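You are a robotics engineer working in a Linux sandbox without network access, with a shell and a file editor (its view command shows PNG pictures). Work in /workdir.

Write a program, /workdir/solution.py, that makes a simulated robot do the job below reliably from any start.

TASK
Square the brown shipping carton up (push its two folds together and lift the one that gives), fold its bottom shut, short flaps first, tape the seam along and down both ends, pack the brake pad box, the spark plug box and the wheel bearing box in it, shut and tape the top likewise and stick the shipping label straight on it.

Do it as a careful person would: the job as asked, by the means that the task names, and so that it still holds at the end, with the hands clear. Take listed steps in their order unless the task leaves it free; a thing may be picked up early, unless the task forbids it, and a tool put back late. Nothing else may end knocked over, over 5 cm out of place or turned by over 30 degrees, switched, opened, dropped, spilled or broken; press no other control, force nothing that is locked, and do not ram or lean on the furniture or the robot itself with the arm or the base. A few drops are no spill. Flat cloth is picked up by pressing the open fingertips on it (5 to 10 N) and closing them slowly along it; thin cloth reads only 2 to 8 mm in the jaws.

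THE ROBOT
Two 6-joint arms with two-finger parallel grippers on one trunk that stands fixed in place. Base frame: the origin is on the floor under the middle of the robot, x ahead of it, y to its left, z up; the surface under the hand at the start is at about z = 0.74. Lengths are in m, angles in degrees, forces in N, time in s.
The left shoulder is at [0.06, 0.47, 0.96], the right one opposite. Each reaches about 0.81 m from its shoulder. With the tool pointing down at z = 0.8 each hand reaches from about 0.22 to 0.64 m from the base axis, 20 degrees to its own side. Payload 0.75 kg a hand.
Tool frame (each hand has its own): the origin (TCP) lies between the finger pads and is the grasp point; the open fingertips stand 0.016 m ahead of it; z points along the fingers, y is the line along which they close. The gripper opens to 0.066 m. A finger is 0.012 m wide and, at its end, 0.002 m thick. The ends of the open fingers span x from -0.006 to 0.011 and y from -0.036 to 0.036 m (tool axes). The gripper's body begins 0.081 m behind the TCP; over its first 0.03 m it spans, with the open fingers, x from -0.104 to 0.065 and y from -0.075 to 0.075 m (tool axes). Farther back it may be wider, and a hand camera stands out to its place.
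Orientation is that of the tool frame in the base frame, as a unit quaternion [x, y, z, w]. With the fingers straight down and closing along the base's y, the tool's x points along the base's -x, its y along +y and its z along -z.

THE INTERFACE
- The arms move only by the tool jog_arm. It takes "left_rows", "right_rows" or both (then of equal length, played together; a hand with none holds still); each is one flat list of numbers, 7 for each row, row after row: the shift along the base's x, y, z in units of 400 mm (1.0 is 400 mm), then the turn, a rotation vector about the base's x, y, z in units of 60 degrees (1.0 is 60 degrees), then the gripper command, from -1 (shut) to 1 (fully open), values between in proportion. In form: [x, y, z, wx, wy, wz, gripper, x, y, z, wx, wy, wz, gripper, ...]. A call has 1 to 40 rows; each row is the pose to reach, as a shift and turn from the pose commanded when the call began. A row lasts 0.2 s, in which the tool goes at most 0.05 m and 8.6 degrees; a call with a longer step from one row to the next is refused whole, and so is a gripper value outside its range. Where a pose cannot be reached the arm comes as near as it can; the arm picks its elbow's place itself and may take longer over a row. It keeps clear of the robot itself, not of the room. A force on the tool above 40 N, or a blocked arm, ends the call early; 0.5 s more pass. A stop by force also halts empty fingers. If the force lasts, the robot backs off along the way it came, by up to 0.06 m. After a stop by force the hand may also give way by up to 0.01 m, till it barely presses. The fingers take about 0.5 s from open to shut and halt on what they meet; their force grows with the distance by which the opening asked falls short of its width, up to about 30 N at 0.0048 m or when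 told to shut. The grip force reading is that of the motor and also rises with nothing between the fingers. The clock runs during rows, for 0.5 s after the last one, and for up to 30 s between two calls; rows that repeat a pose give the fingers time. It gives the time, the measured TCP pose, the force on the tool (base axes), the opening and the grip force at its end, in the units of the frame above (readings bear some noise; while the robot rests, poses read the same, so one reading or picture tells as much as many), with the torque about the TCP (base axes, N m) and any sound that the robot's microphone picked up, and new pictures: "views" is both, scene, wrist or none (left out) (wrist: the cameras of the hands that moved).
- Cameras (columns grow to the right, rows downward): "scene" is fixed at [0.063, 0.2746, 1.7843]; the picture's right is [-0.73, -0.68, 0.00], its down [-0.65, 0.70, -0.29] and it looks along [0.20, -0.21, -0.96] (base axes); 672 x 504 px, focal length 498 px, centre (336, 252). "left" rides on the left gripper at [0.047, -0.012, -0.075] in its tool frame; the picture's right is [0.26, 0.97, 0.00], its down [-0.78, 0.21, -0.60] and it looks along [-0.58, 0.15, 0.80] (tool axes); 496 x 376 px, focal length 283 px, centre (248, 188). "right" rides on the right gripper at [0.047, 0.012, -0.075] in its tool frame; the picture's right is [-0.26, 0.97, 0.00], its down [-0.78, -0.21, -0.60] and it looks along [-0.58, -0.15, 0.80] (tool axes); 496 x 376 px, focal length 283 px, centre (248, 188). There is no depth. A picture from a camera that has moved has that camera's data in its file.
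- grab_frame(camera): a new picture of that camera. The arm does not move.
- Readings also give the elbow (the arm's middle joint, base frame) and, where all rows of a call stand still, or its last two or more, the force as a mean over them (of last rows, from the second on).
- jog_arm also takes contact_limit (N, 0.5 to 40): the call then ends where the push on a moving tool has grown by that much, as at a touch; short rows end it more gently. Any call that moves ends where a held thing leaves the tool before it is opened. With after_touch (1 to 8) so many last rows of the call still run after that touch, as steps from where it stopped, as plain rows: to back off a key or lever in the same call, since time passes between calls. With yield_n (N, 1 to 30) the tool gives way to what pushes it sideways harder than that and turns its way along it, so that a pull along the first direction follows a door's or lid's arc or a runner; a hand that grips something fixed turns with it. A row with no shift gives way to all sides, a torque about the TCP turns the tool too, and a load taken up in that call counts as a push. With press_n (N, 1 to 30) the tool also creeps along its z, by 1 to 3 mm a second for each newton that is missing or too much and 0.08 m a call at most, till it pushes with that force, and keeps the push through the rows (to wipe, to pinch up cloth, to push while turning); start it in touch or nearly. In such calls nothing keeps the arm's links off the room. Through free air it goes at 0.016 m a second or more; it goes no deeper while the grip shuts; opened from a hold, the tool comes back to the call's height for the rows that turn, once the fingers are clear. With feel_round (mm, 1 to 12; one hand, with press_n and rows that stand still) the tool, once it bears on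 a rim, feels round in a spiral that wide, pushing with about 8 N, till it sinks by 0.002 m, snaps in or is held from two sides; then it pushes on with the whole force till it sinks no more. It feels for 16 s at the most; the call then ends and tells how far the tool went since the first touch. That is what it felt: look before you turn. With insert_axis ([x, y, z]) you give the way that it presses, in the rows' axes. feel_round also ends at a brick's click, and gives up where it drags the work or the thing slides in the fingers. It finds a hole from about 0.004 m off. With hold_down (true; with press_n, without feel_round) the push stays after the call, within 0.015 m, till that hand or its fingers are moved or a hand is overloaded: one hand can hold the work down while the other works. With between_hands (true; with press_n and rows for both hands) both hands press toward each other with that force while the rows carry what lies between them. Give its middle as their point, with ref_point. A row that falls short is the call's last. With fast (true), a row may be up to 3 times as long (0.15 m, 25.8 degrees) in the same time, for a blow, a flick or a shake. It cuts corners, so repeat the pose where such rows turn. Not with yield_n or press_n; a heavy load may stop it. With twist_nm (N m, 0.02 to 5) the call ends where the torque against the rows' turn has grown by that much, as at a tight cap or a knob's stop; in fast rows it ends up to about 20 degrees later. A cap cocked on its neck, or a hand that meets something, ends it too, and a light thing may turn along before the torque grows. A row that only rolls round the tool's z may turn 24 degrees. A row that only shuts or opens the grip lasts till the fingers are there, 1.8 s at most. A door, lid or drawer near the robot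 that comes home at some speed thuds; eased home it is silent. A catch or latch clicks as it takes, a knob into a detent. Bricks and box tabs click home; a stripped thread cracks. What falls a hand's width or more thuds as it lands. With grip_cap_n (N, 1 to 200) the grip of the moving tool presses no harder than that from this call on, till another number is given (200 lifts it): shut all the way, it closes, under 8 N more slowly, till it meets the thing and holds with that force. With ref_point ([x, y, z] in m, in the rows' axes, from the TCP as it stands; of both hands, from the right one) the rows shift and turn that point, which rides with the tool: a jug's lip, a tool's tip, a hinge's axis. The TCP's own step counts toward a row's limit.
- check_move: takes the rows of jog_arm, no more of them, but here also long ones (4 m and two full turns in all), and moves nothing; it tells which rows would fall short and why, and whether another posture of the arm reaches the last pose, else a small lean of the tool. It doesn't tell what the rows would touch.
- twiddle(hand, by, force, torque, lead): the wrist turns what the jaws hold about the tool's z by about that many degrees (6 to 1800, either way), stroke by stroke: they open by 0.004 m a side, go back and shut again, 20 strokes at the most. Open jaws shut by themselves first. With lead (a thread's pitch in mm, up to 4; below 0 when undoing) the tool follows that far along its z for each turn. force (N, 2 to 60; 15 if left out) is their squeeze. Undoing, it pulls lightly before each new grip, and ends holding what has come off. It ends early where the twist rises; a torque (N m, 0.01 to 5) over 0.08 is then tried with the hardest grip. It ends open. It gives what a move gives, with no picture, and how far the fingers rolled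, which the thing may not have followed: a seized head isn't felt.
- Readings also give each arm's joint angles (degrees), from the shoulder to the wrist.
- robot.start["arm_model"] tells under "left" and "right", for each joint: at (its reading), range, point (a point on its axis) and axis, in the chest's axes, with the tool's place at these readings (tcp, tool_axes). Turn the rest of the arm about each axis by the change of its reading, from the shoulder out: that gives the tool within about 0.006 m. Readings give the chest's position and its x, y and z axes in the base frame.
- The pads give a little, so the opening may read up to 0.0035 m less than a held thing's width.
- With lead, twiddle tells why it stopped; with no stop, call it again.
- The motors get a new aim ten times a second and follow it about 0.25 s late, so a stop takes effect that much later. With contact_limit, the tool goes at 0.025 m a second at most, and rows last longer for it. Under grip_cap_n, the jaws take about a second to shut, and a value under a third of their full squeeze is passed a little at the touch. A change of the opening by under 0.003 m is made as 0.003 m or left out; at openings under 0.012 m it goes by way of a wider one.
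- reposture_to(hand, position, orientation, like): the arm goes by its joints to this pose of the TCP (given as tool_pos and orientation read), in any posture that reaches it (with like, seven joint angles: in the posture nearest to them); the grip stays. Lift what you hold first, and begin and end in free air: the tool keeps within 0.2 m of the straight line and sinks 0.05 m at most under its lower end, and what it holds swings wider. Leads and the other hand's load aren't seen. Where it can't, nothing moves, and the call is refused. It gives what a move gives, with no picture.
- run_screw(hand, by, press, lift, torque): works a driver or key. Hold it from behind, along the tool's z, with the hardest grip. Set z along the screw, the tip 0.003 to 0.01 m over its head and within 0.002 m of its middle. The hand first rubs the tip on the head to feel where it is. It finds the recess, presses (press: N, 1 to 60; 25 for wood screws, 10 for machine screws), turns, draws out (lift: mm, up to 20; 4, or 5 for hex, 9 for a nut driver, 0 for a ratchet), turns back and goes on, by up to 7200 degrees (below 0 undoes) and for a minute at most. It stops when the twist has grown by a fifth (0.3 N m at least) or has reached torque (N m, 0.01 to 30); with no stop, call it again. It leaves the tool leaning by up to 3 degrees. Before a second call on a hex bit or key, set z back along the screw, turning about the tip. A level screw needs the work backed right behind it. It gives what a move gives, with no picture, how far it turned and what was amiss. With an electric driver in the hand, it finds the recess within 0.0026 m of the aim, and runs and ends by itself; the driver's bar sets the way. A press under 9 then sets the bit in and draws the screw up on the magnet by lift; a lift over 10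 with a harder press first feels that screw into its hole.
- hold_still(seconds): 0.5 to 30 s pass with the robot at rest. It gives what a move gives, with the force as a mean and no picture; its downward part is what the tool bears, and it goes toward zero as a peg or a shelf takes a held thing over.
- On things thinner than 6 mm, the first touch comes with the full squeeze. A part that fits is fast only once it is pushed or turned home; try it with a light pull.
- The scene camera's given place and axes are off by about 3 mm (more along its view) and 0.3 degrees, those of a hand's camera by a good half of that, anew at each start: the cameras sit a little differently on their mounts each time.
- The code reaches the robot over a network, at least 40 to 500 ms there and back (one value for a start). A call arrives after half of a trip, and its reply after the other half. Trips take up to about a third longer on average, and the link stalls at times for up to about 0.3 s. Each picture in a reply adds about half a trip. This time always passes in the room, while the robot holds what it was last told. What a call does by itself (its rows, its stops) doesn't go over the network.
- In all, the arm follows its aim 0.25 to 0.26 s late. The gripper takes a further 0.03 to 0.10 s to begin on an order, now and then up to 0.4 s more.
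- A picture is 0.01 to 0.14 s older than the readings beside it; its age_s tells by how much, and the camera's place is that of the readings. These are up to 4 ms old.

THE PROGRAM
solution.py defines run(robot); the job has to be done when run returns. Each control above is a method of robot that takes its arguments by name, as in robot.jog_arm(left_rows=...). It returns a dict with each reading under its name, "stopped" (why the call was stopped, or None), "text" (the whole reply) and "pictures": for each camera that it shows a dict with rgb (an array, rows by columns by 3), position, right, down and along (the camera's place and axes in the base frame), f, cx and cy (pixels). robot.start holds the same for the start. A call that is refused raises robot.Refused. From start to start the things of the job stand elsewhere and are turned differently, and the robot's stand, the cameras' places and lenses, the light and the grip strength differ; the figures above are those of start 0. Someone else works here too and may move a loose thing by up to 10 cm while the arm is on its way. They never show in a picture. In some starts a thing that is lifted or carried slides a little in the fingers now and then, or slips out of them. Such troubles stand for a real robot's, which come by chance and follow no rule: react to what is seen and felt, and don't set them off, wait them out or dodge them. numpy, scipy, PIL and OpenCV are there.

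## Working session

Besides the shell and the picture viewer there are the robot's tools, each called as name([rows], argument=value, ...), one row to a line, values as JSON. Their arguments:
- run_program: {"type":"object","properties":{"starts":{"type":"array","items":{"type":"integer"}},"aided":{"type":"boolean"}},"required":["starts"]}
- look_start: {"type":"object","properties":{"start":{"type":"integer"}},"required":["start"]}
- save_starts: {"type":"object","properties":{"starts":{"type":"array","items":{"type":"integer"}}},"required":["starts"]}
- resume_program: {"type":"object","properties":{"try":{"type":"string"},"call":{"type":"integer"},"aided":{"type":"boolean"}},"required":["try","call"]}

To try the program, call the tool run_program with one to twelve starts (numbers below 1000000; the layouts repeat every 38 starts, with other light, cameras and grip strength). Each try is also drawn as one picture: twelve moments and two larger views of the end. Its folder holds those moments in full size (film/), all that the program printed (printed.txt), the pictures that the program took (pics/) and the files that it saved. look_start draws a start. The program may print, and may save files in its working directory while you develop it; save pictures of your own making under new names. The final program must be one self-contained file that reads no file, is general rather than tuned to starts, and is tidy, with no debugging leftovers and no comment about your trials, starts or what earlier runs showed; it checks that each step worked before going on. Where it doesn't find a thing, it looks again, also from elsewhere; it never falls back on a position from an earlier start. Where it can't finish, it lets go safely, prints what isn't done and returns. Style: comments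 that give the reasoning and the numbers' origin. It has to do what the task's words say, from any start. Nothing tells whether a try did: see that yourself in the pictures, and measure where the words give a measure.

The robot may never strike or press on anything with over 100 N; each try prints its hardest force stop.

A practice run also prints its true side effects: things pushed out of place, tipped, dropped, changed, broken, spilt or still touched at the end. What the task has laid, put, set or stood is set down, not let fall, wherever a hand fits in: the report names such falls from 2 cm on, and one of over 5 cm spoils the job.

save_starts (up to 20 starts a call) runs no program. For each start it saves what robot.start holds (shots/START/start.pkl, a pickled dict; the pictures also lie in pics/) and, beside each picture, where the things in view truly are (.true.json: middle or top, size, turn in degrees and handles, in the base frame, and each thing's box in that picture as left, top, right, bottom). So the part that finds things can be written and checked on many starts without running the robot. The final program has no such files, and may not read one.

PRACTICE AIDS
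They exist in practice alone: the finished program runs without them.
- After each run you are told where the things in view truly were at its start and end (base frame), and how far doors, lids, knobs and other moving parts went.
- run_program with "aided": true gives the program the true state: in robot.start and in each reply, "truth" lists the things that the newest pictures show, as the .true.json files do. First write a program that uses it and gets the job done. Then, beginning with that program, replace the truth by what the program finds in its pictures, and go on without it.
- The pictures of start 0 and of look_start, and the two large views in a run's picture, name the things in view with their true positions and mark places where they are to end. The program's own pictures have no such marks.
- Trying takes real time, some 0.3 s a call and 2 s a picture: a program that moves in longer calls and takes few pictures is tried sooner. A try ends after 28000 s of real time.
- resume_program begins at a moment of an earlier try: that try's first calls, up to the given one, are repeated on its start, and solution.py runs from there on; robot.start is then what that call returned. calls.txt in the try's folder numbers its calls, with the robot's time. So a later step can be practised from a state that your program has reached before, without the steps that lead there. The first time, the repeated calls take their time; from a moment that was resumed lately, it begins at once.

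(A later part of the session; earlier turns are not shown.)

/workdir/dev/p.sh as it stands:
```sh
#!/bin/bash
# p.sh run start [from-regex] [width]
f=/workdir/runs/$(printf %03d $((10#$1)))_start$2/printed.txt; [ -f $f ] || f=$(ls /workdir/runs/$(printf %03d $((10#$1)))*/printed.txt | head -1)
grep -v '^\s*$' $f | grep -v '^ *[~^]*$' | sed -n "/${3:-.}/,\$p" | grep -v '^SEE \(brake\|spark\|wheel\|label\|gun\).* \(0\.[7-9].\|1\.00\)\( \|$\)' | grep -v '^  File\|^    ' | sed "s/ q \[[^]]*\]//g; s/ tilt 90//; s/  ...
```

```bash
cd /workdir && cat src/p1_arms.py
```

```text
import functools
import math
import re

import cv2
import numpy as np
from scipy import ndimage, optimize
from scipy.spatial.transform import Rotation

X, Y, Z = np.eye(3)
TABLE = 0.74
OPEN = 0.066


class Trouble(Exception):
    """A step did not go as it should."""


class Halted(Trouble):
    """The robot ended a move early."""


# ------------------------------------------------------------------ geometry

def unit(v):
    return np.asarray(v, float) / np.linalg.norm(v)


def rot(axis, degrees):
    return Rotation.from_rotvec(unit(axis) * math.radians(degrees)).as_matrix()


def sin(degrees):
    return math.sin(math.radians(degrees))


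def cos(degrees):
    return math.cos(math.radians(degrees))


def heading(degrees):
    return np.array([cos(degrees), sin(degrees), 0.0])


def azimuth(v):
    return math.degrees(math.atan2(v[1], v[0]))


def wrap(degrees, period=360.0):
    return (degrees + period / 2) % period - period / 2


def turn_between(a, b):
    """Rotation vector, in degrees, that takes orientation a to b."""
    return np.degrees(Rotation.from_matrix(b @ a.T).as_rotvec())


def turned(axes, by):
    return Rotation.from_rotvec(np.radians(by)).as_matrix() @ axes


DOWN = np.diag([-1.0, 1.0, -1.0])
TIP = np.array([0.0, 0.0, 0.0155])      # the ends of the shut fingers, in the tool frame


def tilt(toward, lean, roll=0.0):
    """Fingers leaning off straight down so that they point toward an azimuth.
    Roll 0: jaws side by side, camera underneath; +-90: one jaw over the other."""
    return rot(Z, toward) @ rot(Y, -lean) @ DOWN @ rot(Z, roll)


def at(point, axes, offset=TIP):
    """The tool pose that puts a point of the tool at a place."""
    return np.asarray(point, float) - axes @ offset, axes


def jaw(axes, toward, back=0.0, opening=OPEN):
    """The tool-frame place of the end of that open finger which lies toward a direction;
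    with back, of a point that far up its outer face, which slopes by 24 degrees."""
    return np.array([0, (opening / 2 + 0.445 * back) * np.sign(axes[:, 1] @ toward), TIP[2] - back])


# ------------------------------------------------------------------ the arms

# Link lengths and joint ranges as robot.start["arm_model"] gives them.
UPPER, FORE, HAND, ELBOW_OFFSET = 0.3059, 0.300, 0.1998, 11.31
REACH = UPPER + FORE - 0.013        # of the wrist, short of a straight elbow
JOINT_RANGE = np.array([[-175, 175], [-104, 70], [2, 178], [-175, 175], [-105, 126], [-175, 175]])
# How far each joint stays behind its command by friction (degrees) and how far it gives
# (degrees per N m). These and the weights in Arm.sag are fitted to the joints' readings.
FRICTION = np.array([0.27, 0.50, 0.42, 0.11, 0.11, 0.28])
SOFTNESS = np.array([0.82, 0.30, 0.30, 0.75, 0.30, 2.0])


def joint_room(q):
    return np.minimum(q - JOINT_RANGE[:, 0], JOINT_RANGE[:, 1] - q).min()


class Arm:
    """One arm's readings, and a model of it that tells which command brings the tool to a pose
    with a given push. The joints are so soft (up to 6 mm for each newton) that a push is best
    made by adding the joints' give to the command."""

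    def __init__(self, name, reading):
        self.name = name
        self.side = 1 if name == 'left' else -1
        self.shoulder = np.array([0.06, 0.47 * self.side, 0.96])
        self.read(reading)
        self.grip = self.width
        self.slack = np.zeros(6)
        self.push = np.zeros(3)         # the force that the tool is to exert,
        self.contact = TIP              # at this point of the tool
        self.load, self.load_at = 0.0, np.zeros(3)
        self.holding = None
        self.learn()

    def read(self, reading):
        self.pos = np.array(reading[self.name + '_tool_pos'], float)
        self.axes = Rotation.from_quat(reading[self.name + '_orientation']).as_matrix()
        self.force = np.array(reading[self.name + '_wrist_force'], float)
        self.width = reading[self.name + '_width']
        q = np.delete(reading[self.name + '_joint angles'], 2).astype(float)
        q[[0, 3, 5]] *= -self.side      # the left arm counts its rolling joints the other way
        self.joints = self.inverse(self.pos, self.axes, q)

    def point(self):
        return self.pos + self.axes @ self.contact

    def lag(self):
        """How far the contact point stays behind its aim."""
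        return self.aim[0] + self.aim[1] @ self.contact - self.point()

    def forward(self, q):
        waist = rot(Z, q[0])
        fore = waist @ rot(Y, q[1] + q[2])
        axes = fore @ rot(Z, q[3]) @ rot(Y, q[4]) @ rot(Z, q[5])
        elbow = self.shoulder + UPPER * (waist @ rot(Y, q[1] + ELBOW_OFFSET))[:, 2]
        return elbow + FORE * fore[:, 2] + HAND * axes[:, 2], axes

    def inverse(self, pos, axes, near=None):
        w = pos - HAND * axes[:, 2] - self.shoulder
        d = min(np.linalg.norm(w), UPPER + FORE - 1e-6)
        waist = azimuth(w)
        pitch = math.degrees(math.atan2(math.hypot(w[0], w[1]), w[2]))
        upper = pitch - math.degrees(math.acos((UPPER ** 2 + d * d - FORE ** 2) / (2 * UPPER * d)))
        fore = pitch + math.degrees(math.acos((FORE ** 2 + d * d - UPPER ** 2) / (2 * FORE * d)))
        m = (rot(Z, waist) @ rot(Y, fore)).T @ axes
        wrist = np.degrees([math.atan2(m[1, 2], m[0, 2]), math.acos(np.clip(m[2, 2], -1, 1)),
                            math.atan2(m[2, 1], -m[2, 0])])
        if near is not None:            # the wrist reaches each orientation in two ways
            both = [near[3:] + wrap(c - near[3:]) for c in (wrist, wrist * [1, -1, 1] + [180, 0, 180])]
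            wrist = min(both, key=lambda c: np.abs(c - near[3:]).sum())
        return np.r_[waist, upper - ELBOW_OFFSET, fore - upper + ELBOW_OFFSET, wrist]

    def within_reach(self, pos, axes, *rest, about=np.zeros(3)):
        """The same pose, with the hand leaning about one of its points till the wrist can get there."""
        for _ in range(100):
            wrist = pos - HAND * axes[:, 2] - self.shoulder
            if np.linalg.norm(wrist) <= REACH:
                break
            pos, axes = at(pos + axes @ about, rot(np.cross(axes[:, 2], wrist), 0.5) @ axes, about)
        return (pos, axes, *rest)

    def posture(self, poses):
        """The joint angles for the first of these poses from which the arm can follow them all,
        and the room in degrees that is left to the joints' ends on the way."""
        q = self.inverse(*poses[0][:2])
        choices = []
        for first in (q, np.r_[q[:3], wrap(q[3:] * [1, -1, 1] + [180, 0, 180])]):
            now, room = first, np.inf
            for pose in poses:
                now = self.inverse(*pose[:2], now)
                room = min(room, joint_room(now))
            choices.append((first, room))
        return min(choices, key=lambda c: abs(c[0][3]) + 50 * max(0, 8 - c[1]))

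    def sag(self, q):
        """Degrees to add to each joint to make up for the arm's weight."""
        upper, fore, roll, bend = q[1] + ELBOW_OFFSET, q[1] + q[2], q[3], q[4]
        elbow, wrist = UPPER * sin(upper), FORE * sin(fore)
        hand = HAND * (sin(fore) * cos(bend) + cos(fore) * cos(roll) * sin(bend))
        return np.array([0, -2.9 * elbow - 1.8 * wrist - 1.3 * hand, -1.8 * wrist - 1.0 * hand,
                         2.5 * HAND * sin(fore) * sin(roll) * sin(bend),
                         -1.6 * HAND * (cos(fore) * sin(bend) + sin(fore) * cos(roll) * cos(bend)), 0])

    def levers(self, q, offset):
        """Metres that a point of the tool moves for a radian of each joint."""
        places = np.array([pos + axes @ offset for pos, axes in map(self.forward, q + 0.01 * np.eye(7, 6, -1))])
        return (places[1:] - places[0]) / math.radians(0.01)

    def give(self):
        """Metres that the contact point gives for each newton, as a matrix."""
        levers = self.levers(self.joints, self.contact)
        return levers.T @ np.diag(np.radians(SOFTNESS)) @ levers

    def lead(self, q, slack, push):
        """The command under which the joints come to rest at q."""
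        q = q + self.sag(q) + slack
        if push.any():
            q = q + SOFTNESS * (self.levers(q, self.contact) @ push)
        if self.load:
            q = q + SOFTNESS * self.levers(q, self.load_at)[:, 2] * self.load
        return self.forward(q)

    def follow(self, pos, axes, before):
        """The joint angles for the next pose of a path. With the wrist nearly straight, its two rolling
        joints would whirl against each other, and the robot gives up. One can stand in for the other
        there, so they are kept slow and off their ends at the cost of a slight turn of the hand."""
        q = self.inverse(pos, axes, before)
        pace, limit = 8 + abs(q[4]), 172 - 30 / (1 + abs(q[4]))
        roll = np.clip(q[3], before[3] - pace, before[3] + pace)
        last = q[5] + (q[3] - roll) * cos(q[4])
        roll = np.clip(roll + (last - np.clip(last, -limit, limit)) * cos(q[4]), -limit, limit)
        eased = np.r_[q[:3], roll, q[4] * cos(q[3] - roll), np.clip(q[5] + (q[3] - roll) * cos(q[4]), -limit, limit)]
        eased = np.clip(eased, *(JOINT_RANGE + [2, -2]).T)
        if not np.allclose(eased, q): CLIPS.append((self.name, np.round(q), np.round(eased)))  # DEBUG
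        return q if np.allclose(eased, q) else self.shift_to(pos, eased)

    def steps(self, path):
        """Commands for a dense path of (pos, axes, opening, push)."""
        before, slack, out = self.inverse(*self.aim, self.joints), self.slack, []
        for pos, axes, grip, push in path:
            q = self.follow(pos, axes, before)
            slack = np.clip(slack + 15 * (q - before), -FRICTION, FRICTION)
            before = q
            out.append((*self.lead(q, slack, push), grip, push, slack, self.forward(q)))
        return out

    def shift_to(self, pos, q):
        """Bring the tool to a place by the shoulder and elbow alone, keeping off their ends and
        keeping the wrist from over the shoulder, where the arm would whirl round."""
        now = q.copy()
        for _ in range(6):
            pos = pos + max(0, 0.09 - UPPER * sin(now[1] + ELBOW_OFFSET) - FORE * sin(now[1] + now[2])) * heading(now[0])
            levers = self.levers(now, np.zeros(3))[:3]
            now[:3] += np.degrees(np.linalg.solve(levers @ levers.T + 0.002 * np.eye(3), levers @ (pos - self.forward(now)[0])))
            now = np.clip(now, np.minimum(q, JOINT_RANGE[:, 0] + 20), np.maximum(q, JOINT_RANGE[:, 1] - 20))
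        return now

    def way_to(self, pos, q):
        """Poses that take the tool to a place in a straight line while the wrist's joints turn
        evenly to those of q. Unlike an even turn of the tool, this can pass a straight wrist."""
        start = self.inverse(*self.aim, self.joints)
        count = math.ceil(max(np.abs(q - start).sum() / 9, np.linalg.norm(pos - self.aim[0]) / 0.04, 1))
        return [self.forward(self.shift_to(self.aim[0] + f * (pos - self.aim[0]), start + f * (q - start)))
                for f in np.arange(1, count + 1) / count]

    def learn(self):
        """In free air, whatever is left between aim and reading is an error in the estimate of
        the robot's command, from which all rows count."""
        self.command = self.lead(self.joints, self.slack, self.push)
        self.aim = (self.pos, self.axes)

    def rebase(self):
        """After a stop the robot takes the measured pose as its command."""
        self.command = self.aim = (self.pos, self.axes)
        self.push = np.zeros(3)
        self.slack = np.clip(-self.sag(self.joints), -FRICTION, FRICTION)


class Rig:
    """Moves both arms along waypoints (pos, axes, opening, push); None keeps a value."""

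    def __init__(self, robot):
        self.robot = robot
        self.left, self.right = self.arms = Arm('left', robot.start), Arm('right', robot.start)
        self.heard = []
        self.time = robot.start['time_s']  # DEBUG

    def note(self, reading):
        for arm in self.arms:
            arm.read(reading)
        self.heard += re.findall(r'\w+', ' '.join(re.findall(r'heard: (.*)', reading['text'])))
        self.time = reading['time_s']  # DEBUG
        remark(reading)  # DEBUG

    def move(self, paths, speed=0.15, turn=35.0, touching=False, wait=0, **options):
        paths = {a: [w] if isinstance(w, tuple) else list(w) for a, w in paths.items()}
        dense = {a: [] for a in paths}
        now = {a: (*a.aim, a.grip, a.push) for a in paths}
        for i in range(max(map(len, paths.values()))):
            goal = {a: tuple(old if new is None else np.asarray(new, float)
                             for old, new in zip(now[a], (*w[min(i, len(w) - 1)], None, None, None)))
                    for a, w in paths.items()}
            turns = {a: turn_between(now[a][1], goal[a][1]) for a in paths}
            seconds = max(max(np.linalg.norm(goal[a][0] - now[a][0]) / speed, np.linalg.norm(turns[a]) / turn,
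                              np.linalg.norm(goal[a][3] - now[a][3]) / 15) for a in paths)
            count = max(1, math.ceil(seconds / 0.2 - 1e-6))
            for a in paths:
                for f in np.arange(1, count + 1) / count:
                    pos, grip, push = (now[a][k] + f * (goal[a][k] - now[a][k]) for k in (0, 2, 3))
                    dense[a].append(a.within_reach(pos, turned(now[a][1], f * turns[a]), grip, push))
            now = goal
        self.play({a: a.steps(dense[a] + dense[a][-1:] * wait) for a in paths}, options)
        if not touching:
            for a in paths:
                a.learn()

    def play(self, wanted, options, patience=4):
        clips()  # DEBUG
        steps, last = {a: [] for a in wanted}, {a: a.command for a in wanted}
        for row in zip(*wanted.values()):       # a row may be 0.05 m and 8.6 degrees long
            row = dict(zip(wanted, row))
            turns = {a: turn_between(last[a][1], row[a][1]) for a in row}
            count = max(math.ceil(max(np.linalg.norm(row[a][0] - last[a][0]) / 0.049,
                                      np.linalg.norm(turns[a]) / 8.5, 0.1)) for a in row)
            for a in row:
                steps[a] += [(last[a][0] + f * (row[a][0] - last[a][0]), turned(last[a][1], f * turns[a]), *row[a][2:])
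                             for f in np.arange(1, count + 1) / count]
            last = row
        total, first = len(next(iter(steps.values()))), 0
        while first < total:
            end = first + 1                     # a call takes 40 rows, and turns of under 180 degrees
            while end < min(total, first + 40) and all(
                    np.linalg.norm(turn_between(a.command[1], steps[a][end][1])) < 170 for a in steps):
                end += 1
            rows = {a.name + '_rows': [float(x) for pos, axes, grip, *_ in steps[a][first:end]
                                       for x in (*(pos - a.command[0]) / 0.4, *turn_between(a.command[1], axes) / 60,
                                                 np.clip(2 * grip / OPEN - 1, -1, 1))] for a in steps}
            reading = self.robot.jog_arm(**rows, **options)
            self.note(reading)
            short = re.search(r'(left|right) hand out of reach.*?row (\d+).*', reading['text'])
            if short:
                end = first + int(short.group(2))
            for a in steps:
                pos, axes, a.grip, a.push, a.slack, a.aim = steps[a][end - 1]
                a.command = (pos, axes)
            if reading['stopped']:
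                for a in steps:
                    a.rebase()
                why = str(reading['stopped'])
                if 'left the tool' not in why or any(a.holding and a.name + ' hand' in why for a in steps):
                    raise Halted(why)
                row = first + int(re.search(r'row (\d+)', why).group(1)) - 1        # nothing was meant to be held
                return self.play({a: steps[a][min(row, total - 1):] for a in steps}, options, patience)
            if short:                           # that ended the call; the rows after it may well be reached
                getattr(self, short.group(1)).learn()
                if not patience:
                    raise Halted(short.group())
                return self.play({a: steps[a][end:] for a in steps}, options, patience - 1)
            first = end

    def travel(self, goals):
        """Go through free air to the first of each arm's poses, in a posture that suits them all."""
        goals = {a: [a.within_reach(*pose) for pose in ([g] if isinstance(g, tuple) else g)] for a, g in goals.items()}
        postures = {a: a.posture(g)[0] for a, g in goals.items()}
        self.move({a: [(*pose, *g[0][2:3]) for pose in a.way_to(g[0][0], postures[a])] for a, g in goals.items()},
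                  speed=0.25, turn=42)
        for a, q in postures.items():
            if abs(q[4]) > 15 and abs(a.joints[3] - q[3]) > 90:     # the wrist went round the other way
                print('REPOSTURE', a.name, np.round(a.joints), np.round(q))  # DEBUG
                self.note(self.robot.reposture_to(
                    hand=a.name, position=a.command[0].tolist(), orientation=Rotation.from_matrix(a.command[1]).as_quat().tolist(),
                    like=np.insert(q * [-a.side, 1, 1, -a.side, 1, -a.side], 2, 0).tolist()))
                a.learn()

    def place(self, paths, within=0.0012, **options):
        """Move through free air, and correct until the readings are on the last waypoint."""
        self.move(paths, **options)
        goals = {a: (w if isinstance(w, tuple) else w[-1])[:2] for a, w in paths.items()}
        for _ in range(3):
            off = {a: g for a, g in goals.items() if np.linalg.norm(g[0] - a.pos) > within}
            if off:
                self.move(off)
        if any(np.linalg.norm(g[0] - a.pos) > 0.01 for a, g in goals.items()):
            raise Halted('a hand does not get to its place')

    def grip(self, arm, opening, newtons=200):
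        self.move({arm: (None, None, opening)}, touching=True, wait=6 if newtons < 200 else 4, grip_cap_n=newtons)

    def wait(self, seconds):
        self.note(self.robot.hold_still(seconds=seconds))

    def look(self, camera='scene'):
        reading = self.robot.grab_frame(camera=camera)
        self.last = reading  # DEBUG
        return reading['pictures'][camera]
```

```bash
cd /workdir && sed -n 272,450p src/p4_job.py
```

```text
                moment = 0.4 * min(angle / 44, 1)       # N m, as a crease resists
                poses[arm] = (*at(point, axes, edge), 0.0, share * (extra[arm] - moment / radius * normal))
            return poses

        steps = [(10, 0.066), (20, 0.065), (30, 0.064), (42, 0.063), (55, 0.062), (70, 0.061), (82, 0.060), (90, 0.060)]
        rig.travel({arm: [hands(0, 0.125, 0, 0.035)[arm]] + [hands(*s)[arm] for s in steps] for arm in self.arms})
        rig.place(hands(0, 0.066, 0, 0.024), speed=0.08)
        self.both(hands, [(0, 0.066)], speed=0.02)
        for step in steps:
            self.both(hands, [step], speed=0.03 if step[0] < 60 else 0.05)
            self.check(step)  # DEBUG
            for arm in self.arms:       # creases differ: add the push that the hand's lag shows to be missing
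                extra[arm] += 0.6 * np.linalg.solve(arm.give() + 0.001 * np.eye(3), arm.lag())
        rig.wait(14)
        self.both(hands, [(80, 0.06, 0.6), (65, 0.06, 0.25), (50, 0.06, 0), (30, 0.06, 0), (30, 0.075, 0, 0.03)])
        self.rise(hinge + FLAP + 0.05)
        self.check('long done')  # DEBUG

    # -------------------------------------------------------------- turning the carton

    def bring_to_work(self):
        """Pinch a long flap and move the carton by it. The hands reach the long flaps and the seam
        only when the seam points away from the robot."""
        rig, hand = self.rig, self.right

        def pinch(carton, height, opening):
            return carton(0, -HALF_WIDE, self.hinge + height), tilt(carton.yaw + 180, 22), opening

        for _ in range(3):
            start = self.find_carton(OPEN_FLAPS)
            if np.linalg.norm(start.centre - self.work.centre) < 0.016 and abs(start.yaw - self.work.yaw) < 5:
                return
            # Dragging shears the carton; going a little too far and back undoes that.
            way = [pinch(start.toward(self.work, f), 0.0685, 0.0) for f in [*np.linspace(0, 1.2, 13), 1]]
            rig.travel({hand: [pinch(start, 0.135, OPEN)] + way})
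            rig.place({hand: pinch(start, 0.0675, OPEN)}, speed=0.08)
            rig.grip(hand, 0)
            rig.move({hand: way}, turn=20, speed=0.05, touching=True)
            rig.grip(hand, 0.04)
            self.rise(self.hinge + 0.135, hand)
            self.carton = self.work
        self.find_carton(OPEN_FLAPS)

    def quarter_turn(self, half, first, last, rolls, by, left_opening):
        """Clamp the carton between the hands, turn it and set it down. First and last are the grip's
        spot and height and the hands' pitch. The hands are never quite square to the walls: with
        their jaws parallel, only one fingertip of each may touch, and the carton would swing between
        these two. So the jaws lie crosswise, or one hand is shut."""
        def clamp(share, lift=0.0, gap=0.0, newtons=0):
            grip, pitch, poses = first[0].toward(last[0], share), first[2] + share * (last[2] - first[2]), {}
            # Following this height, the edge over which the carton tips stays level.
            height = TABLE + first[1] * cos(90 * share) + last[1] * sin(90 * share) + lift
            for arm, roll, opening in zip(self.arms, rolls, (left_opening, OPEN)):
                out = arm.side * grip.v
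                axes = rot(grip.v, roll + by * share) @ tilt(azimuth(-out), 90)
                axes = rot(grip.u, arm.side * pitch) @ axes
                poses[arm] = (*at(grip(0, 0, height) + (half + BOARD + gap) * out, axes), opening, -newtons * out)
            return poses

        turn = [(share, 0.022, 0, 9) for share in np.linspace(0, 1, 7)]
        self.rig.travel({arm: [clamp(0, 0.12, 0.03)[arm]] + [clamp(*step)[arm] for step in turn] for arm in self.arms})
        self.rig.place(clamp(0, 0, 0.025))
        self.both(clamp, [(0,), (0, 0, 0, 9)], speed=0.03)
        self.check('clamped')  # DEBUG
        self.both(clamp, turn, speed=0.06, turn=25)
        self.check('turned')  # DEBUG
        self.both(clamp, [(1, -0.008, 0, 9), (1, -0.008), (1, 0, 0.03)], speed=0.03)
        self.check('quarter')  # DEBUG
        self.rise(TABLE + 0.32)

    def turn_over(self):
        """Two quarter turns about the carton's width, with a look and a new grip in between.
        Where the taped seam is tells how far the carton has got."""
        for _ in range(5):
            view = self.scene()
            on_end, end_fit = find_on_end(view, self.work)
            flat, _, flat_fit = find_standing(view, self.work, BOTTOM_UP, SHUT)
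            face = -(WALL + FLAP + BOARD) / 2
            end_fit *= taped(view, on_end(face, 0, TABLE + 0.02), on_end(face, 0, TABLE + 0.23), on_end.v)
            flat_fit *= taped(view, flat(-0.11, 0, BOTTOM_UP + BOARD), flat(0.11, 0, BOTTOM_UP + BOARD), flat.v)
            print('fits', end_fit, flat_fit)  # DEBUG
            if max(end_fit, flat_fit) < 0.4:
                self.hinge = UPRIGHT
                self.find_carton(OPEN_FLAPS, self.work, view)
                return
            if flat_fit > end_fit:
                self.quarter_turn(HALF_WIDE, (flat.moved(0.015), 0.148, 3), (self.work.moved(-0.025, 0, 12), 0.139, 3), (45, 45), -90, 0.0)
            else:       # this grip ends at the walls' rim, as high as it can be, for the hands to stay off the table
                self.quarter_turn(HALF_WIDE, (on_end, 0.145, 2), (self.work.moved(-0.021, 0, 3), 0.0955, 11), (90, 90), -90, 0.0)
        raise Trouble('the carton does not turn over')

    # -------------------------------------------------------------- tape

    def take_gun(self):
        """The gun's weight turns it in the jaws till its handle rests on the hand's body, with the
        hand leaning some 44 degrees to it; taken at 33 degrees, it hardly swings. The wrist is all but
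        straight here, so the hand goes by its joints as far as it can."""
        rig, hand, gun = self.rig, self.right, self.locate('gun')
        grip, axes = gun(*GUN_GRIP[:2], GUN_MIDDLE + GUN_GRIP[2]), tilt(gun.yaw, 33, 180)

        def above(*heights):
            return {hand: [(grip + height * Z, axes) for height in heights]}

        rig.travel(above(0.18, 0.06, 0.04, 0.02, 0))
        rig.travel(above(0.06, 0.04, 0.02, 0))
        shift, turn = self.look_closely(hand, ['red'], gun_bodies(*gun.centre[:2], gun.yaw), grip)
        grip, axes = grip + shift, rot(Z, turn) @ axes
        rig.place(above(0.04), speed=0.1)
        rig.place(above(0), speed=0.05)
        rig.grip(hand, 0)
        if abs(hand.width - 0.022) > 0.004:
            raise Trouble('the hand missed the handle')
        self.gun_home = self.gun_home or Spot(np.maximum(grip[:2], [0.362, -1]), gun.yaw)      # nearer, the hand meets the platform
        hand.holding = 'gun'
        rig.move({hand: (grip + 0.06 * Z, axes, None, 3 * Z)}, speed=0.05, touching=True)
        hand.push = np.zeros(3)
        self.seat_gun(rot(Z, turn) @ GUN_SEAT)      # the hand is turned against its readings, and stays so
        hand.load, hand.load_at = GUN_WEIGHT, GUN_SEAT.T @ (0.03 * X - GUN_GRIP)
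        rig.travel({hand: (grip + 0.3 * Z, axes)})

    def seat_gun(self, seat):
        """Seat is the hand's orientation, as it is read, in the gun's frame. Its errors arise at the wrist."""
        wrist = GUN_GRIP - HAND * GUN_SEAT[:, 2]
        self.seat, self.right.contact = seat, seat.T @ (GUN_ROLLER - wrist) - HAND * Z

    def return_gun(self):
        rig, hand, grip, axes = self.rig, self.right, self.gun_home(0, 0, GUN_MIDDLE + GUN_GRIP[2]), rot(Z, self.gun_home.yaw) @ self.seat
        for heights in ((0.3, 0.06, 0.04, 0.02, 0), (0.06, 0.04, 0.02, 0)):
            rig.travel({hand: [(grip + height * Z, axes) for height in heights]})
        rig.place({hand: (grip + 0.03 * Z, axes)}, speed=0.1)
        hand.load, hand.contact, hand.holding = 0.0, TIP, None
        rig.move({hand: (grip - 0.003 * Z, axes)}, speed=0.02, touching=True)
        rig.grip(hand, OPEN)
        rig.move({hand: (grip + 0.06 * Z, axes)}, speed=0.1)
        rig.travel({hand: (grip + 0.2 * Z, axes)})

    def tape_seam(self):
        """Up the far wall, along the seam and down the near wall, while the left hand holds the flaps
        down. The tape takes hold from about 5 N on a wall and 9 N on the springy top, with the roller
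        within some 15 mm of the seam. It is heard to rip off the roll every 26 mm, and to snap when cut."""
        carton, rig, left, right = self.find_carton(RESTING), self.rig, self.left, self.right
        top, end = self.hinge + BOARD, HALF_LONG + BOARD + ROLLER_RADIUS
        upright = np.c_[-Z, carton.u, -carton.v]
        off = np.zeros(3)       # what to add to the roller's place to get the arm's aim

        def astride(height, newtons=0):
            return (*at(carton(-0.03 - height / 2, 0, top + height), tilt(carton.yaw, 38), TIP + 0.004 * X), OPEN, -newtons * Z)

        def beside(height, newtons=0):
            return (*at(carton(-0.03, 0.06, top + height), tilt(carton.yaw - 50, 45), TIP + 0.004 * X), 0.0, -newtons * Z)

        def behind(height, newtons=0):
            return (*at(carton(-0.06, 0, top + height), rot(carton.u, -6) @ tilt(carton.yaw - 180, 24), TIP + 0.004 * X), OPEN, -newtons * Z)

        def roller(along, height, rake, forward=0, down=0, across=0.0):
            """Rake: how far the handle leans ahead of the roller, from upright."""
            axes = upright @ rot(Z, rake) @ self.seat
            return (*at(carton(along, across, top + height) + off, axes, right.contact), None, forward * carton.u - down * Z)

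        def roll(*steps, speed=0.03, wait=0):
            rig.heard.clear()
            rig.move({right: [roller(*s) for s in steps]}, speed=speed, turn=15, touching=True, wait=wait)
            self.check_gun(steps[-1], top)  # DEBUG
            return list(rig.heard)

        def feel(direction):
            off[:] -= direction * (right.lag() @ direction)

        def sight():
            """The left hand's camera looks along the seam, and sees the roller over its far end."""
            rig.place({right: roller(0.125, 0.04, 0)})
            self.check_gun('sight', top)  # DEBUG
            view = View(rig.look('left'), carton(-0.02, 0, top) + corners(np.arange(-3, 4), [-2, -1, 1, 2], [0]) @ rot(Z, carton.yaw).T * 0.008)
            if not view.settle_on_seam(carton, top):
                raise Trouble('the flaps do not lie flat')
            place = carton(0.125, 0, top + 0.04)
            shift, turn, share = view.fit_pose(['tape', 'yellow', 'red'], [place + body @ upright.T for body in tape_bodies()],
                                               place, (0.008, 0.025, 0.015, 8, 2, 2))
            if share < 0.5:
```

```bash
cd /workdir && cat src/p2_things.py src/dbg.py src/dbg_eyes.py; cat dev/q.sh
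```

```text
# ------------------------------------------------------------------ the things

# The carton, measured in pictures: half the distances between its hinges, the height of its
# walls, the depth of its flaps and the thickness of its board.
HALF_LONG, HALF_WIDE, WALL, FLAP, BOARD = 0.120, 0.085, 0.101, 0.086, 0.004
# Heights of the long flaps' hinges while it stands on its open top flaps, and on its shut bottom.
BOTTOM_UP, UPRIGHT = TABLE + FLAP + WALL + 0.0005, TABLE + WALL + 0.002
FLOOR = TABLE + 2 * BOARD
BOXES = {'brake pad box': (0.082, 0.052, 0.030), 'spark plug box': (0.088, 0.044, 0.024),
         'wheel bearing box': (0.054, 0.054, 0.024)}
FLAT_SPAN, FLAT_DEPTH = HALF_LONG + HALF_WIDE, WALL / 2 + FLAP     # half its size while it lies flat
LABEL, FEEDER, FEEDER_BEHIND = (0.114, 0.076), (0.118, 0.120, 0.075), 0.026
# The tape gun lies on its side plate. Its frame: x from the handle to the head, z up.
GUN_MIDDLE = TABLE + 0.029
GUN_GRIP, GUN_ROLLER, GUN_WEIGHT = np.array([-0.042, -0.017, -0.002]), np.array([0.1415, -0.0485, 0]), 3.3
GUN_HUB, HUB_RADIUS, ROLL_RADIUS, ROLLER_RADIUS, TAPE_WIDTH = np.array([0.037, 0.008]), 0.037, 0.055, 0.012, 0.048


class Spot:
    """Where a thing stands: its middle and the azimuth of its length. Called with distances
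    along it and across it and a height, it gives that point."""

    def __init__(self, centre, yaw):
        self.centre, self.yaw = np.array([centre[0], centre[1], 0.0]), yaw
        self.u, self.v = heading(yaw), heading(yaw + 90)

    def __call__(self, along, across, height):
        return self.centre + along * self.u + across * self.v + height * Z

    def __repr__(self):  # DEBUG
        return f'({self.centre[0]:.4f},{self.centre[1]:.4f},{self.yaw:.1f})'  # DEBUG

    def moved(self, along, across=0.0, turn=0.0):
        return Spot(self(along, across, 0), self.yaw + turn)

    def toward(self, other, share):
        return Spot(self.centre + share * (other.centre - self.centre), self.yaw + share * (other.yaw - self.yaw))

    def facing(self, yaw, period=180):
        """The same place, named by that one of its equal turns which is nearest to yaw."""
        return Spot(self.centre, yaw + wrap(self.yaw - yaw, period))


def on_flap(carton, out, hinge, angle, radius, gap=BOARD):
    """A point just outside the flap on the side toward out, and the flap's normal there.
    The angle counts inward from upright. The short flaps hinge one board lower."""
    short = abs(out @ carton.u) > 0.5
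    normal = sin(angle) * Z + cos(angle) * out
    point = carton(0, 0, hinge - BOARD * short) + (HALF_LONG if short else HALF_WIDE) * out
    return point + radius * (cos(angle) * Z - sin(angle) * out) + gap * normal, normal


def corners(x, y, z):
    return np.array(np.meshgrid(x, y, z)).reshape(3, -1).T


def hand_shape(opening):
    """Points on the hand, in the tool frame: the tapering fingers, their rail, the motor and
    the two lumps beside it."""
    fingers = [corners([-0.006 - 0.25 * b, 0.002, 0.009 + 0.25 * b], np.outer([-1, 1], [opening / 2, opening / 2 + 0.003 + 0.42 * b]),
                       [TIP[2] - b]) for b in np.linspace(0, 0.07, 6)]
    return np.vstack(fingers + [corners([-0.025, 0, 0.025], np.linspace(-0.075, 0.075, 7), [-0.081, -0.106]),
                                corners([-0.104, -0.082, -0.06], [-0.021, 0.021], [-0.105, -0.135]),
                                corners([0.037, 0.062], [-0.025, 0, 0.025], [-0.065, -0.088]),
                                corners([-0.032, 0.032], [-0.032, 0.032], [-0.14, -0.18, -0.225])])


class Block:
    """A box-shaped obstacle."""

    def __init__(self, spot, length, width, top, foot=TABLE):
        self.middle = spot(0, 0, (top + foot) / 2)
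        self.axes = np.c_[spot.u, spot.v, Z]
        self.half = np.array([length, width, top - foot]) / 2

    def distance(self, points):
        """From the nearest of these points; below zero inside."""
        beyond = np.abs((points - self.middle) @ self.axes) - self.half
        return (np.linalg.norm(np.maximum(beyond, 0), axis=-1) + np.minimum(beyond.max(axis=-1), 0)).min()


# The robot's own platform ends at x = 0.16 and z = 0.83, and the robot keeps its hands 21 mm off it.
PLATFORM = Block(Spot((-0.119, 0), 0), 0.6, 1.6, 0.845)


def blocks(name, spot):
    """The room that a thing takes up."""
    if name in BOXES:
        return [Block(spot, *BOXES[name][:2], TABLE + BOXES[name][2])]
    if name == 'label':
        return [Block(spot, *LABEL, TABLE + FEEDER[2], TABLE + FEEDER[2] - 0.002),
                Block(spot.moved(FEEDER_BEHIND), *FEEDER[:2], TABLE + FEEDER[2])]
    top = 2 * GUN_MIDDLE - TABLE
    return [Block(spot.moved(-0.089, -0.017), 0.128, 0.024, GUN_MIDDLE + 0.013), Block(spot.moved(0.12, -0.03), 0.07, 0.066, top)] + [
        Block(spot.moved(*GUN_HUB, turn), 0.104, 0.058, top) for turn in (0, 60, 120)]


def clearance(points, obstacles):
    return min(block.distance(points) for block in obstacles)


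def hand_points(pos, axes, opening=OPEN, *_):
    return pos + hand_shape(opening) @ axes.T

# ---- debug helpers
import pickle, traceback
np.set_printoptions(linewidth=200, suppress=True, precision=4)
CLIPS = []; SHOTS = []; DATA = []
def clips():
    if CLIPS:
        c = max(CLIPS, key=lambda c: np.abs(c[1] - c[2]).max())
        if np.abs(c[1] - c[2]).max() > 12: print('CLIP', len(CLIPS), c[0][0], c[1][3:].astype(int), c[2][3:].astype(int))
        CLIPS.clear()
def remark(r):
    rem = [l for l in r['text'].split('\n') if l and not l.startswith(('left_', 'right_', 'chest', 'time_s', 'left joints', 'right joints', 'stops so far', 'heard: rip', 'heard: snap'))]
    if rem: print('REMARK', r['time_s'], rem)
def short_names(r):
    return {t['name'].replace('brown shipping carton', 'C').replace(' flap', '').replace('bottom', 'bot').replace('C ', ''): t for t in r.get('truth', [])}
def truth(rig, cam='scene'):
    r = rig.robot.grab_frame(camera=cam); SHOTS.append((cam, np.asarray(r['pictures'][cam]['position']).tolist(), int(np.asarray(r['pictures'][cam]['rgb'], int).sum()), r.get('truth')))
    return short_names(r)
def corner(T):
    for k, f in (('left wall', 0), ('right wall', 0), ('back wall', 1)):
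        if k in T: return 180 - T[k]['now'] if f else T[k]['now']
def state(rig, cam='scene', names=(), T=None):
    T = T or truth(rig, cam); c = T.get('C', {})
    print('  t', rig.time, 'ang', corner(T), c.get('centre'), 'yaw', c.get('yaw'), 'tilt', c.get('tilt'), {k: round(v['now']) for k, v in sorted(T.items()) if k.endswith(('top', 'bot')) and abs(v['now']) > 2},
          [(k[:5], v.get('centre'), v.get('yaw'), v.get('tilt')) for k, v in T.items() if any(n in k for n in names)] or '')
    return T
def show(*arms):
    for a in arms: print(' ', a.name[0], 'lag', np.round(a.lag() * 1000).astype(int), 'F', np.round(a.force).astype(int), 'at', np.round(a.point(), 3), 'q', np.round(a.joints).astype(int), end='')
    print()
def resumed(rig):
    for a in rig.arms:
        if rig.robot.start[a.name + '_grasp_force'] > 8: a.grip = 0
def guarded(f):
    def run(robot):
        try: f(robot)
        except Exception: print(traceback.format_exc()[-900:])
        pickle.dump(SHOTS, open('truths.pkl', 'wb')); pickle.dump(DATA, open('data.pkl', 'wb')); print('\n' * 3 + ' ' * 3000)
    return run
def _check(self, what, cam='scene', *names):
    print('--', what, end=' '); show(*self.arms); state(self.rig, cam, names)
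def _check_gun(self, what, top):
    c, R = self.carton, self.right; T = truth(self.rig); g = T.get('red tape gun'); F = np.c_[c.u, c.v, Z]
    G = R.axes @ self.seat.T; I = lambda x: ' '.join('%d' % round(v) for v in x); true = ''
    mid = [np.array(T[k]['centre']) + 0.122 * c.u * np.sign((c.centre - T[k]['centre']) @ c.u) for k in ('left wall', 'right wall') if k in T]
    if mid: self.mid = mid[0] * [1, 1, 0]
    mid = getattr(self, 'mid', c.centre)
    if g:
        d = unit(np.array(g['centre']) - g['handles'][0]); z = G[:, 2] * [1, 1, 0]; z = unit(z) * sin(g.get('tilt', 90)) + Z * cos(g.get('tilt', 90)); z = unit(z - d * (z @ d)); Gt = np.c_[d, np.cross(z, d), z] @ rot(Z, -10.3)
        place = (g['centre'] + Gt @ GUN_ROLLER - mid - top * Z) @ F
        true = 'TRUE %s psi %.0f hv %.0f t%d' % (I(1000 * (g['centre'] + Gt @ GUN_ROLLER - mid - top * Z) @ F), math.degrees(math.atan2(Gt[:, 0] @ c.u, -Gt[2, 0])), 1000 * (g['handles'][0] - mid) @ c.v, g.get('tilt', 0))
    print('--', what if isinstance(what, str) else I(np.array(what) * [1000, 1000, 1, 1, 1, 1, 1000][:len(what)]), '| rol', I(1000 * (R.point() - c(0, 0, top)) @ F), '| F', I(R.force @ F), '|',
          true, ('box ' + I(1000 * (mid - c.centre) @ F[:, :2])) * isinstance(what, str), 'w%.1f' % (1000 * R.width), ''.join(h[0] for h in self.rig.heard), 'o', I(turn_between(R.aim[1], R.axes) @ F))
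    return place if g else None
Job.check, Job.check_gun = _check, _check_gun
def face(d, o, a, b, w, h, px=0.0005):
    i, j = np.meshgrid(np.arange(w / px), np.arange(h / px)); P = o + i[..., None] * px * a + j[..., None] * px * b - d['position']
    z = P @ d['along']; return cv2.remap(np.ascontiguousarray(d['rgb']), (d['cx'] + d['f'] * (P @ d['right']) / z - 0.5).astype('f4'), (d['cy'] + d['f'] * (P @ d['down']) / z - 0.5).astype('f4'), cv2.INTER_CUBIC)
KEPT = [0]
def keep(view, bodies):
    im = cv2.resize(view.rgb[..., ::-1], None, fx=2, fy=2, interpolation=cv2.INTER_CUBIC); P = np.vstack(bodies); a, b, t, n = view.outline(bodies)
    for p in view.pixels(P[a] + t * (P[b] - P[a])): cv2.circle(im, (int(2 * p[0] + 1), int(2 * p[1] + 1)), 1, (255, 255, 0), -1)
    if im.shape[1] > 1000:
        c = np.clip(np.int32(2 * view.pixels(P.mean(0))), [248, 188], [im.shape[1] - 248, im.shape[0] - 188]); im = im[c[1] - 188:c[1] + 188, c[0] - 248:c[0] + 248]
    else: im = cv2.resize(im, None, fx=0.5, fy=0.5, interpolation=cv2.INTER_AREA)
    KEPT[0] += 1; cv2.imwrite('fit%02d.jpg' % KEPT[0], im)
def _report(self, name, spot, share, corner_=None):
    T = short_names(self.rig.last); t = None; more = ''
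    if name == 'carton':
        yaw = next((T[k]['yaw'] for k in ('C', 'inside') if k in T), None)
        for p, q in (('left wall', 'right wall'), ('C', 'back wall')):
            if p in T and q in T and yaw is not None: t = Spot((np.array(T[p]['centre']) + T[q]['centre']) / 2, yaw); break
        more = 'corner %.1f true %s' % (corner_, corner(T)) + ' ' + str({k: round(v['now']) for k, v in sorted(T.items()) if k.endswith(('top', 'bot')) and abs(v['now']) > 2})
    elif name == 'lying':
        more = 'corner %.1f true %s' % (corner_, corner(T))
        if 'C' in T: t = Spot(T['C']['centre'], T['C']['yaw'])
    else:
        k = {'gun': 'red tape gun', 'label': 'shipping label'}.get(name, name)
        if k in T: t = Spot(T[k]['centre'], T[k]['yaw'] + 90 * (name == 'label'))
    print('SEE', name[:6], spot, '%.2f' % share, '' if t is None else 'err %.0f %.0f %.0f' % (*(1000 * (spot.centre - t.centre)[:2]), wrap(spot.yaw - t.yaw, 90)), more)
def _show_tape(self, view):
    c, top = self.carton, self.hinge + BOARD; KEPT[0] += 1
    cv2.imwrite('fit%02d.jpg' % KEPT[0], face(self.rig.last['pictures']['scene'], c(-0.2, 0.15, top), c.u, -c.v, 0.3968, 0.3008, 0.0008)[..., ::-1])
Job.report, Job.show_tape, Job.keep = _report, _show_tape, staticmethod(keep)
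def do(job, first=0, last=99):
    for what, step in job.steps()[first:last]:
        print('=====', what, job.rig.time); step()
#!/bin/bash
# q.sh run start from [to] : like p.sh, joins the state line to its check line and drops long-flap detail
/workdir/dev/p.sh $1 $2 "${3:-.}" 400 | sed -n "1,/${4:-NEVER}/p" | awk '/^ t /{sub(/^ t [0-9.]+ ang/,""); printf " |%s\n",$0; open=0; next} {if(open) printf "\n"; printf "%s",$0; open=1} END{printf "\n"}' | grep -v '^-- ([0-8][0-9], 0\.06' | sed -E 's/ lag//g; s/ yaw//; s/ tilt 0//; s/ \{\}//; s/ bot:/B/g; s/ top:/T/g; s/\.0( |$)/\1/g; s/ true None//; s/([^0-9])0\.([0-9])/\1.\2/g' | cut -c1-${W:-170}
```

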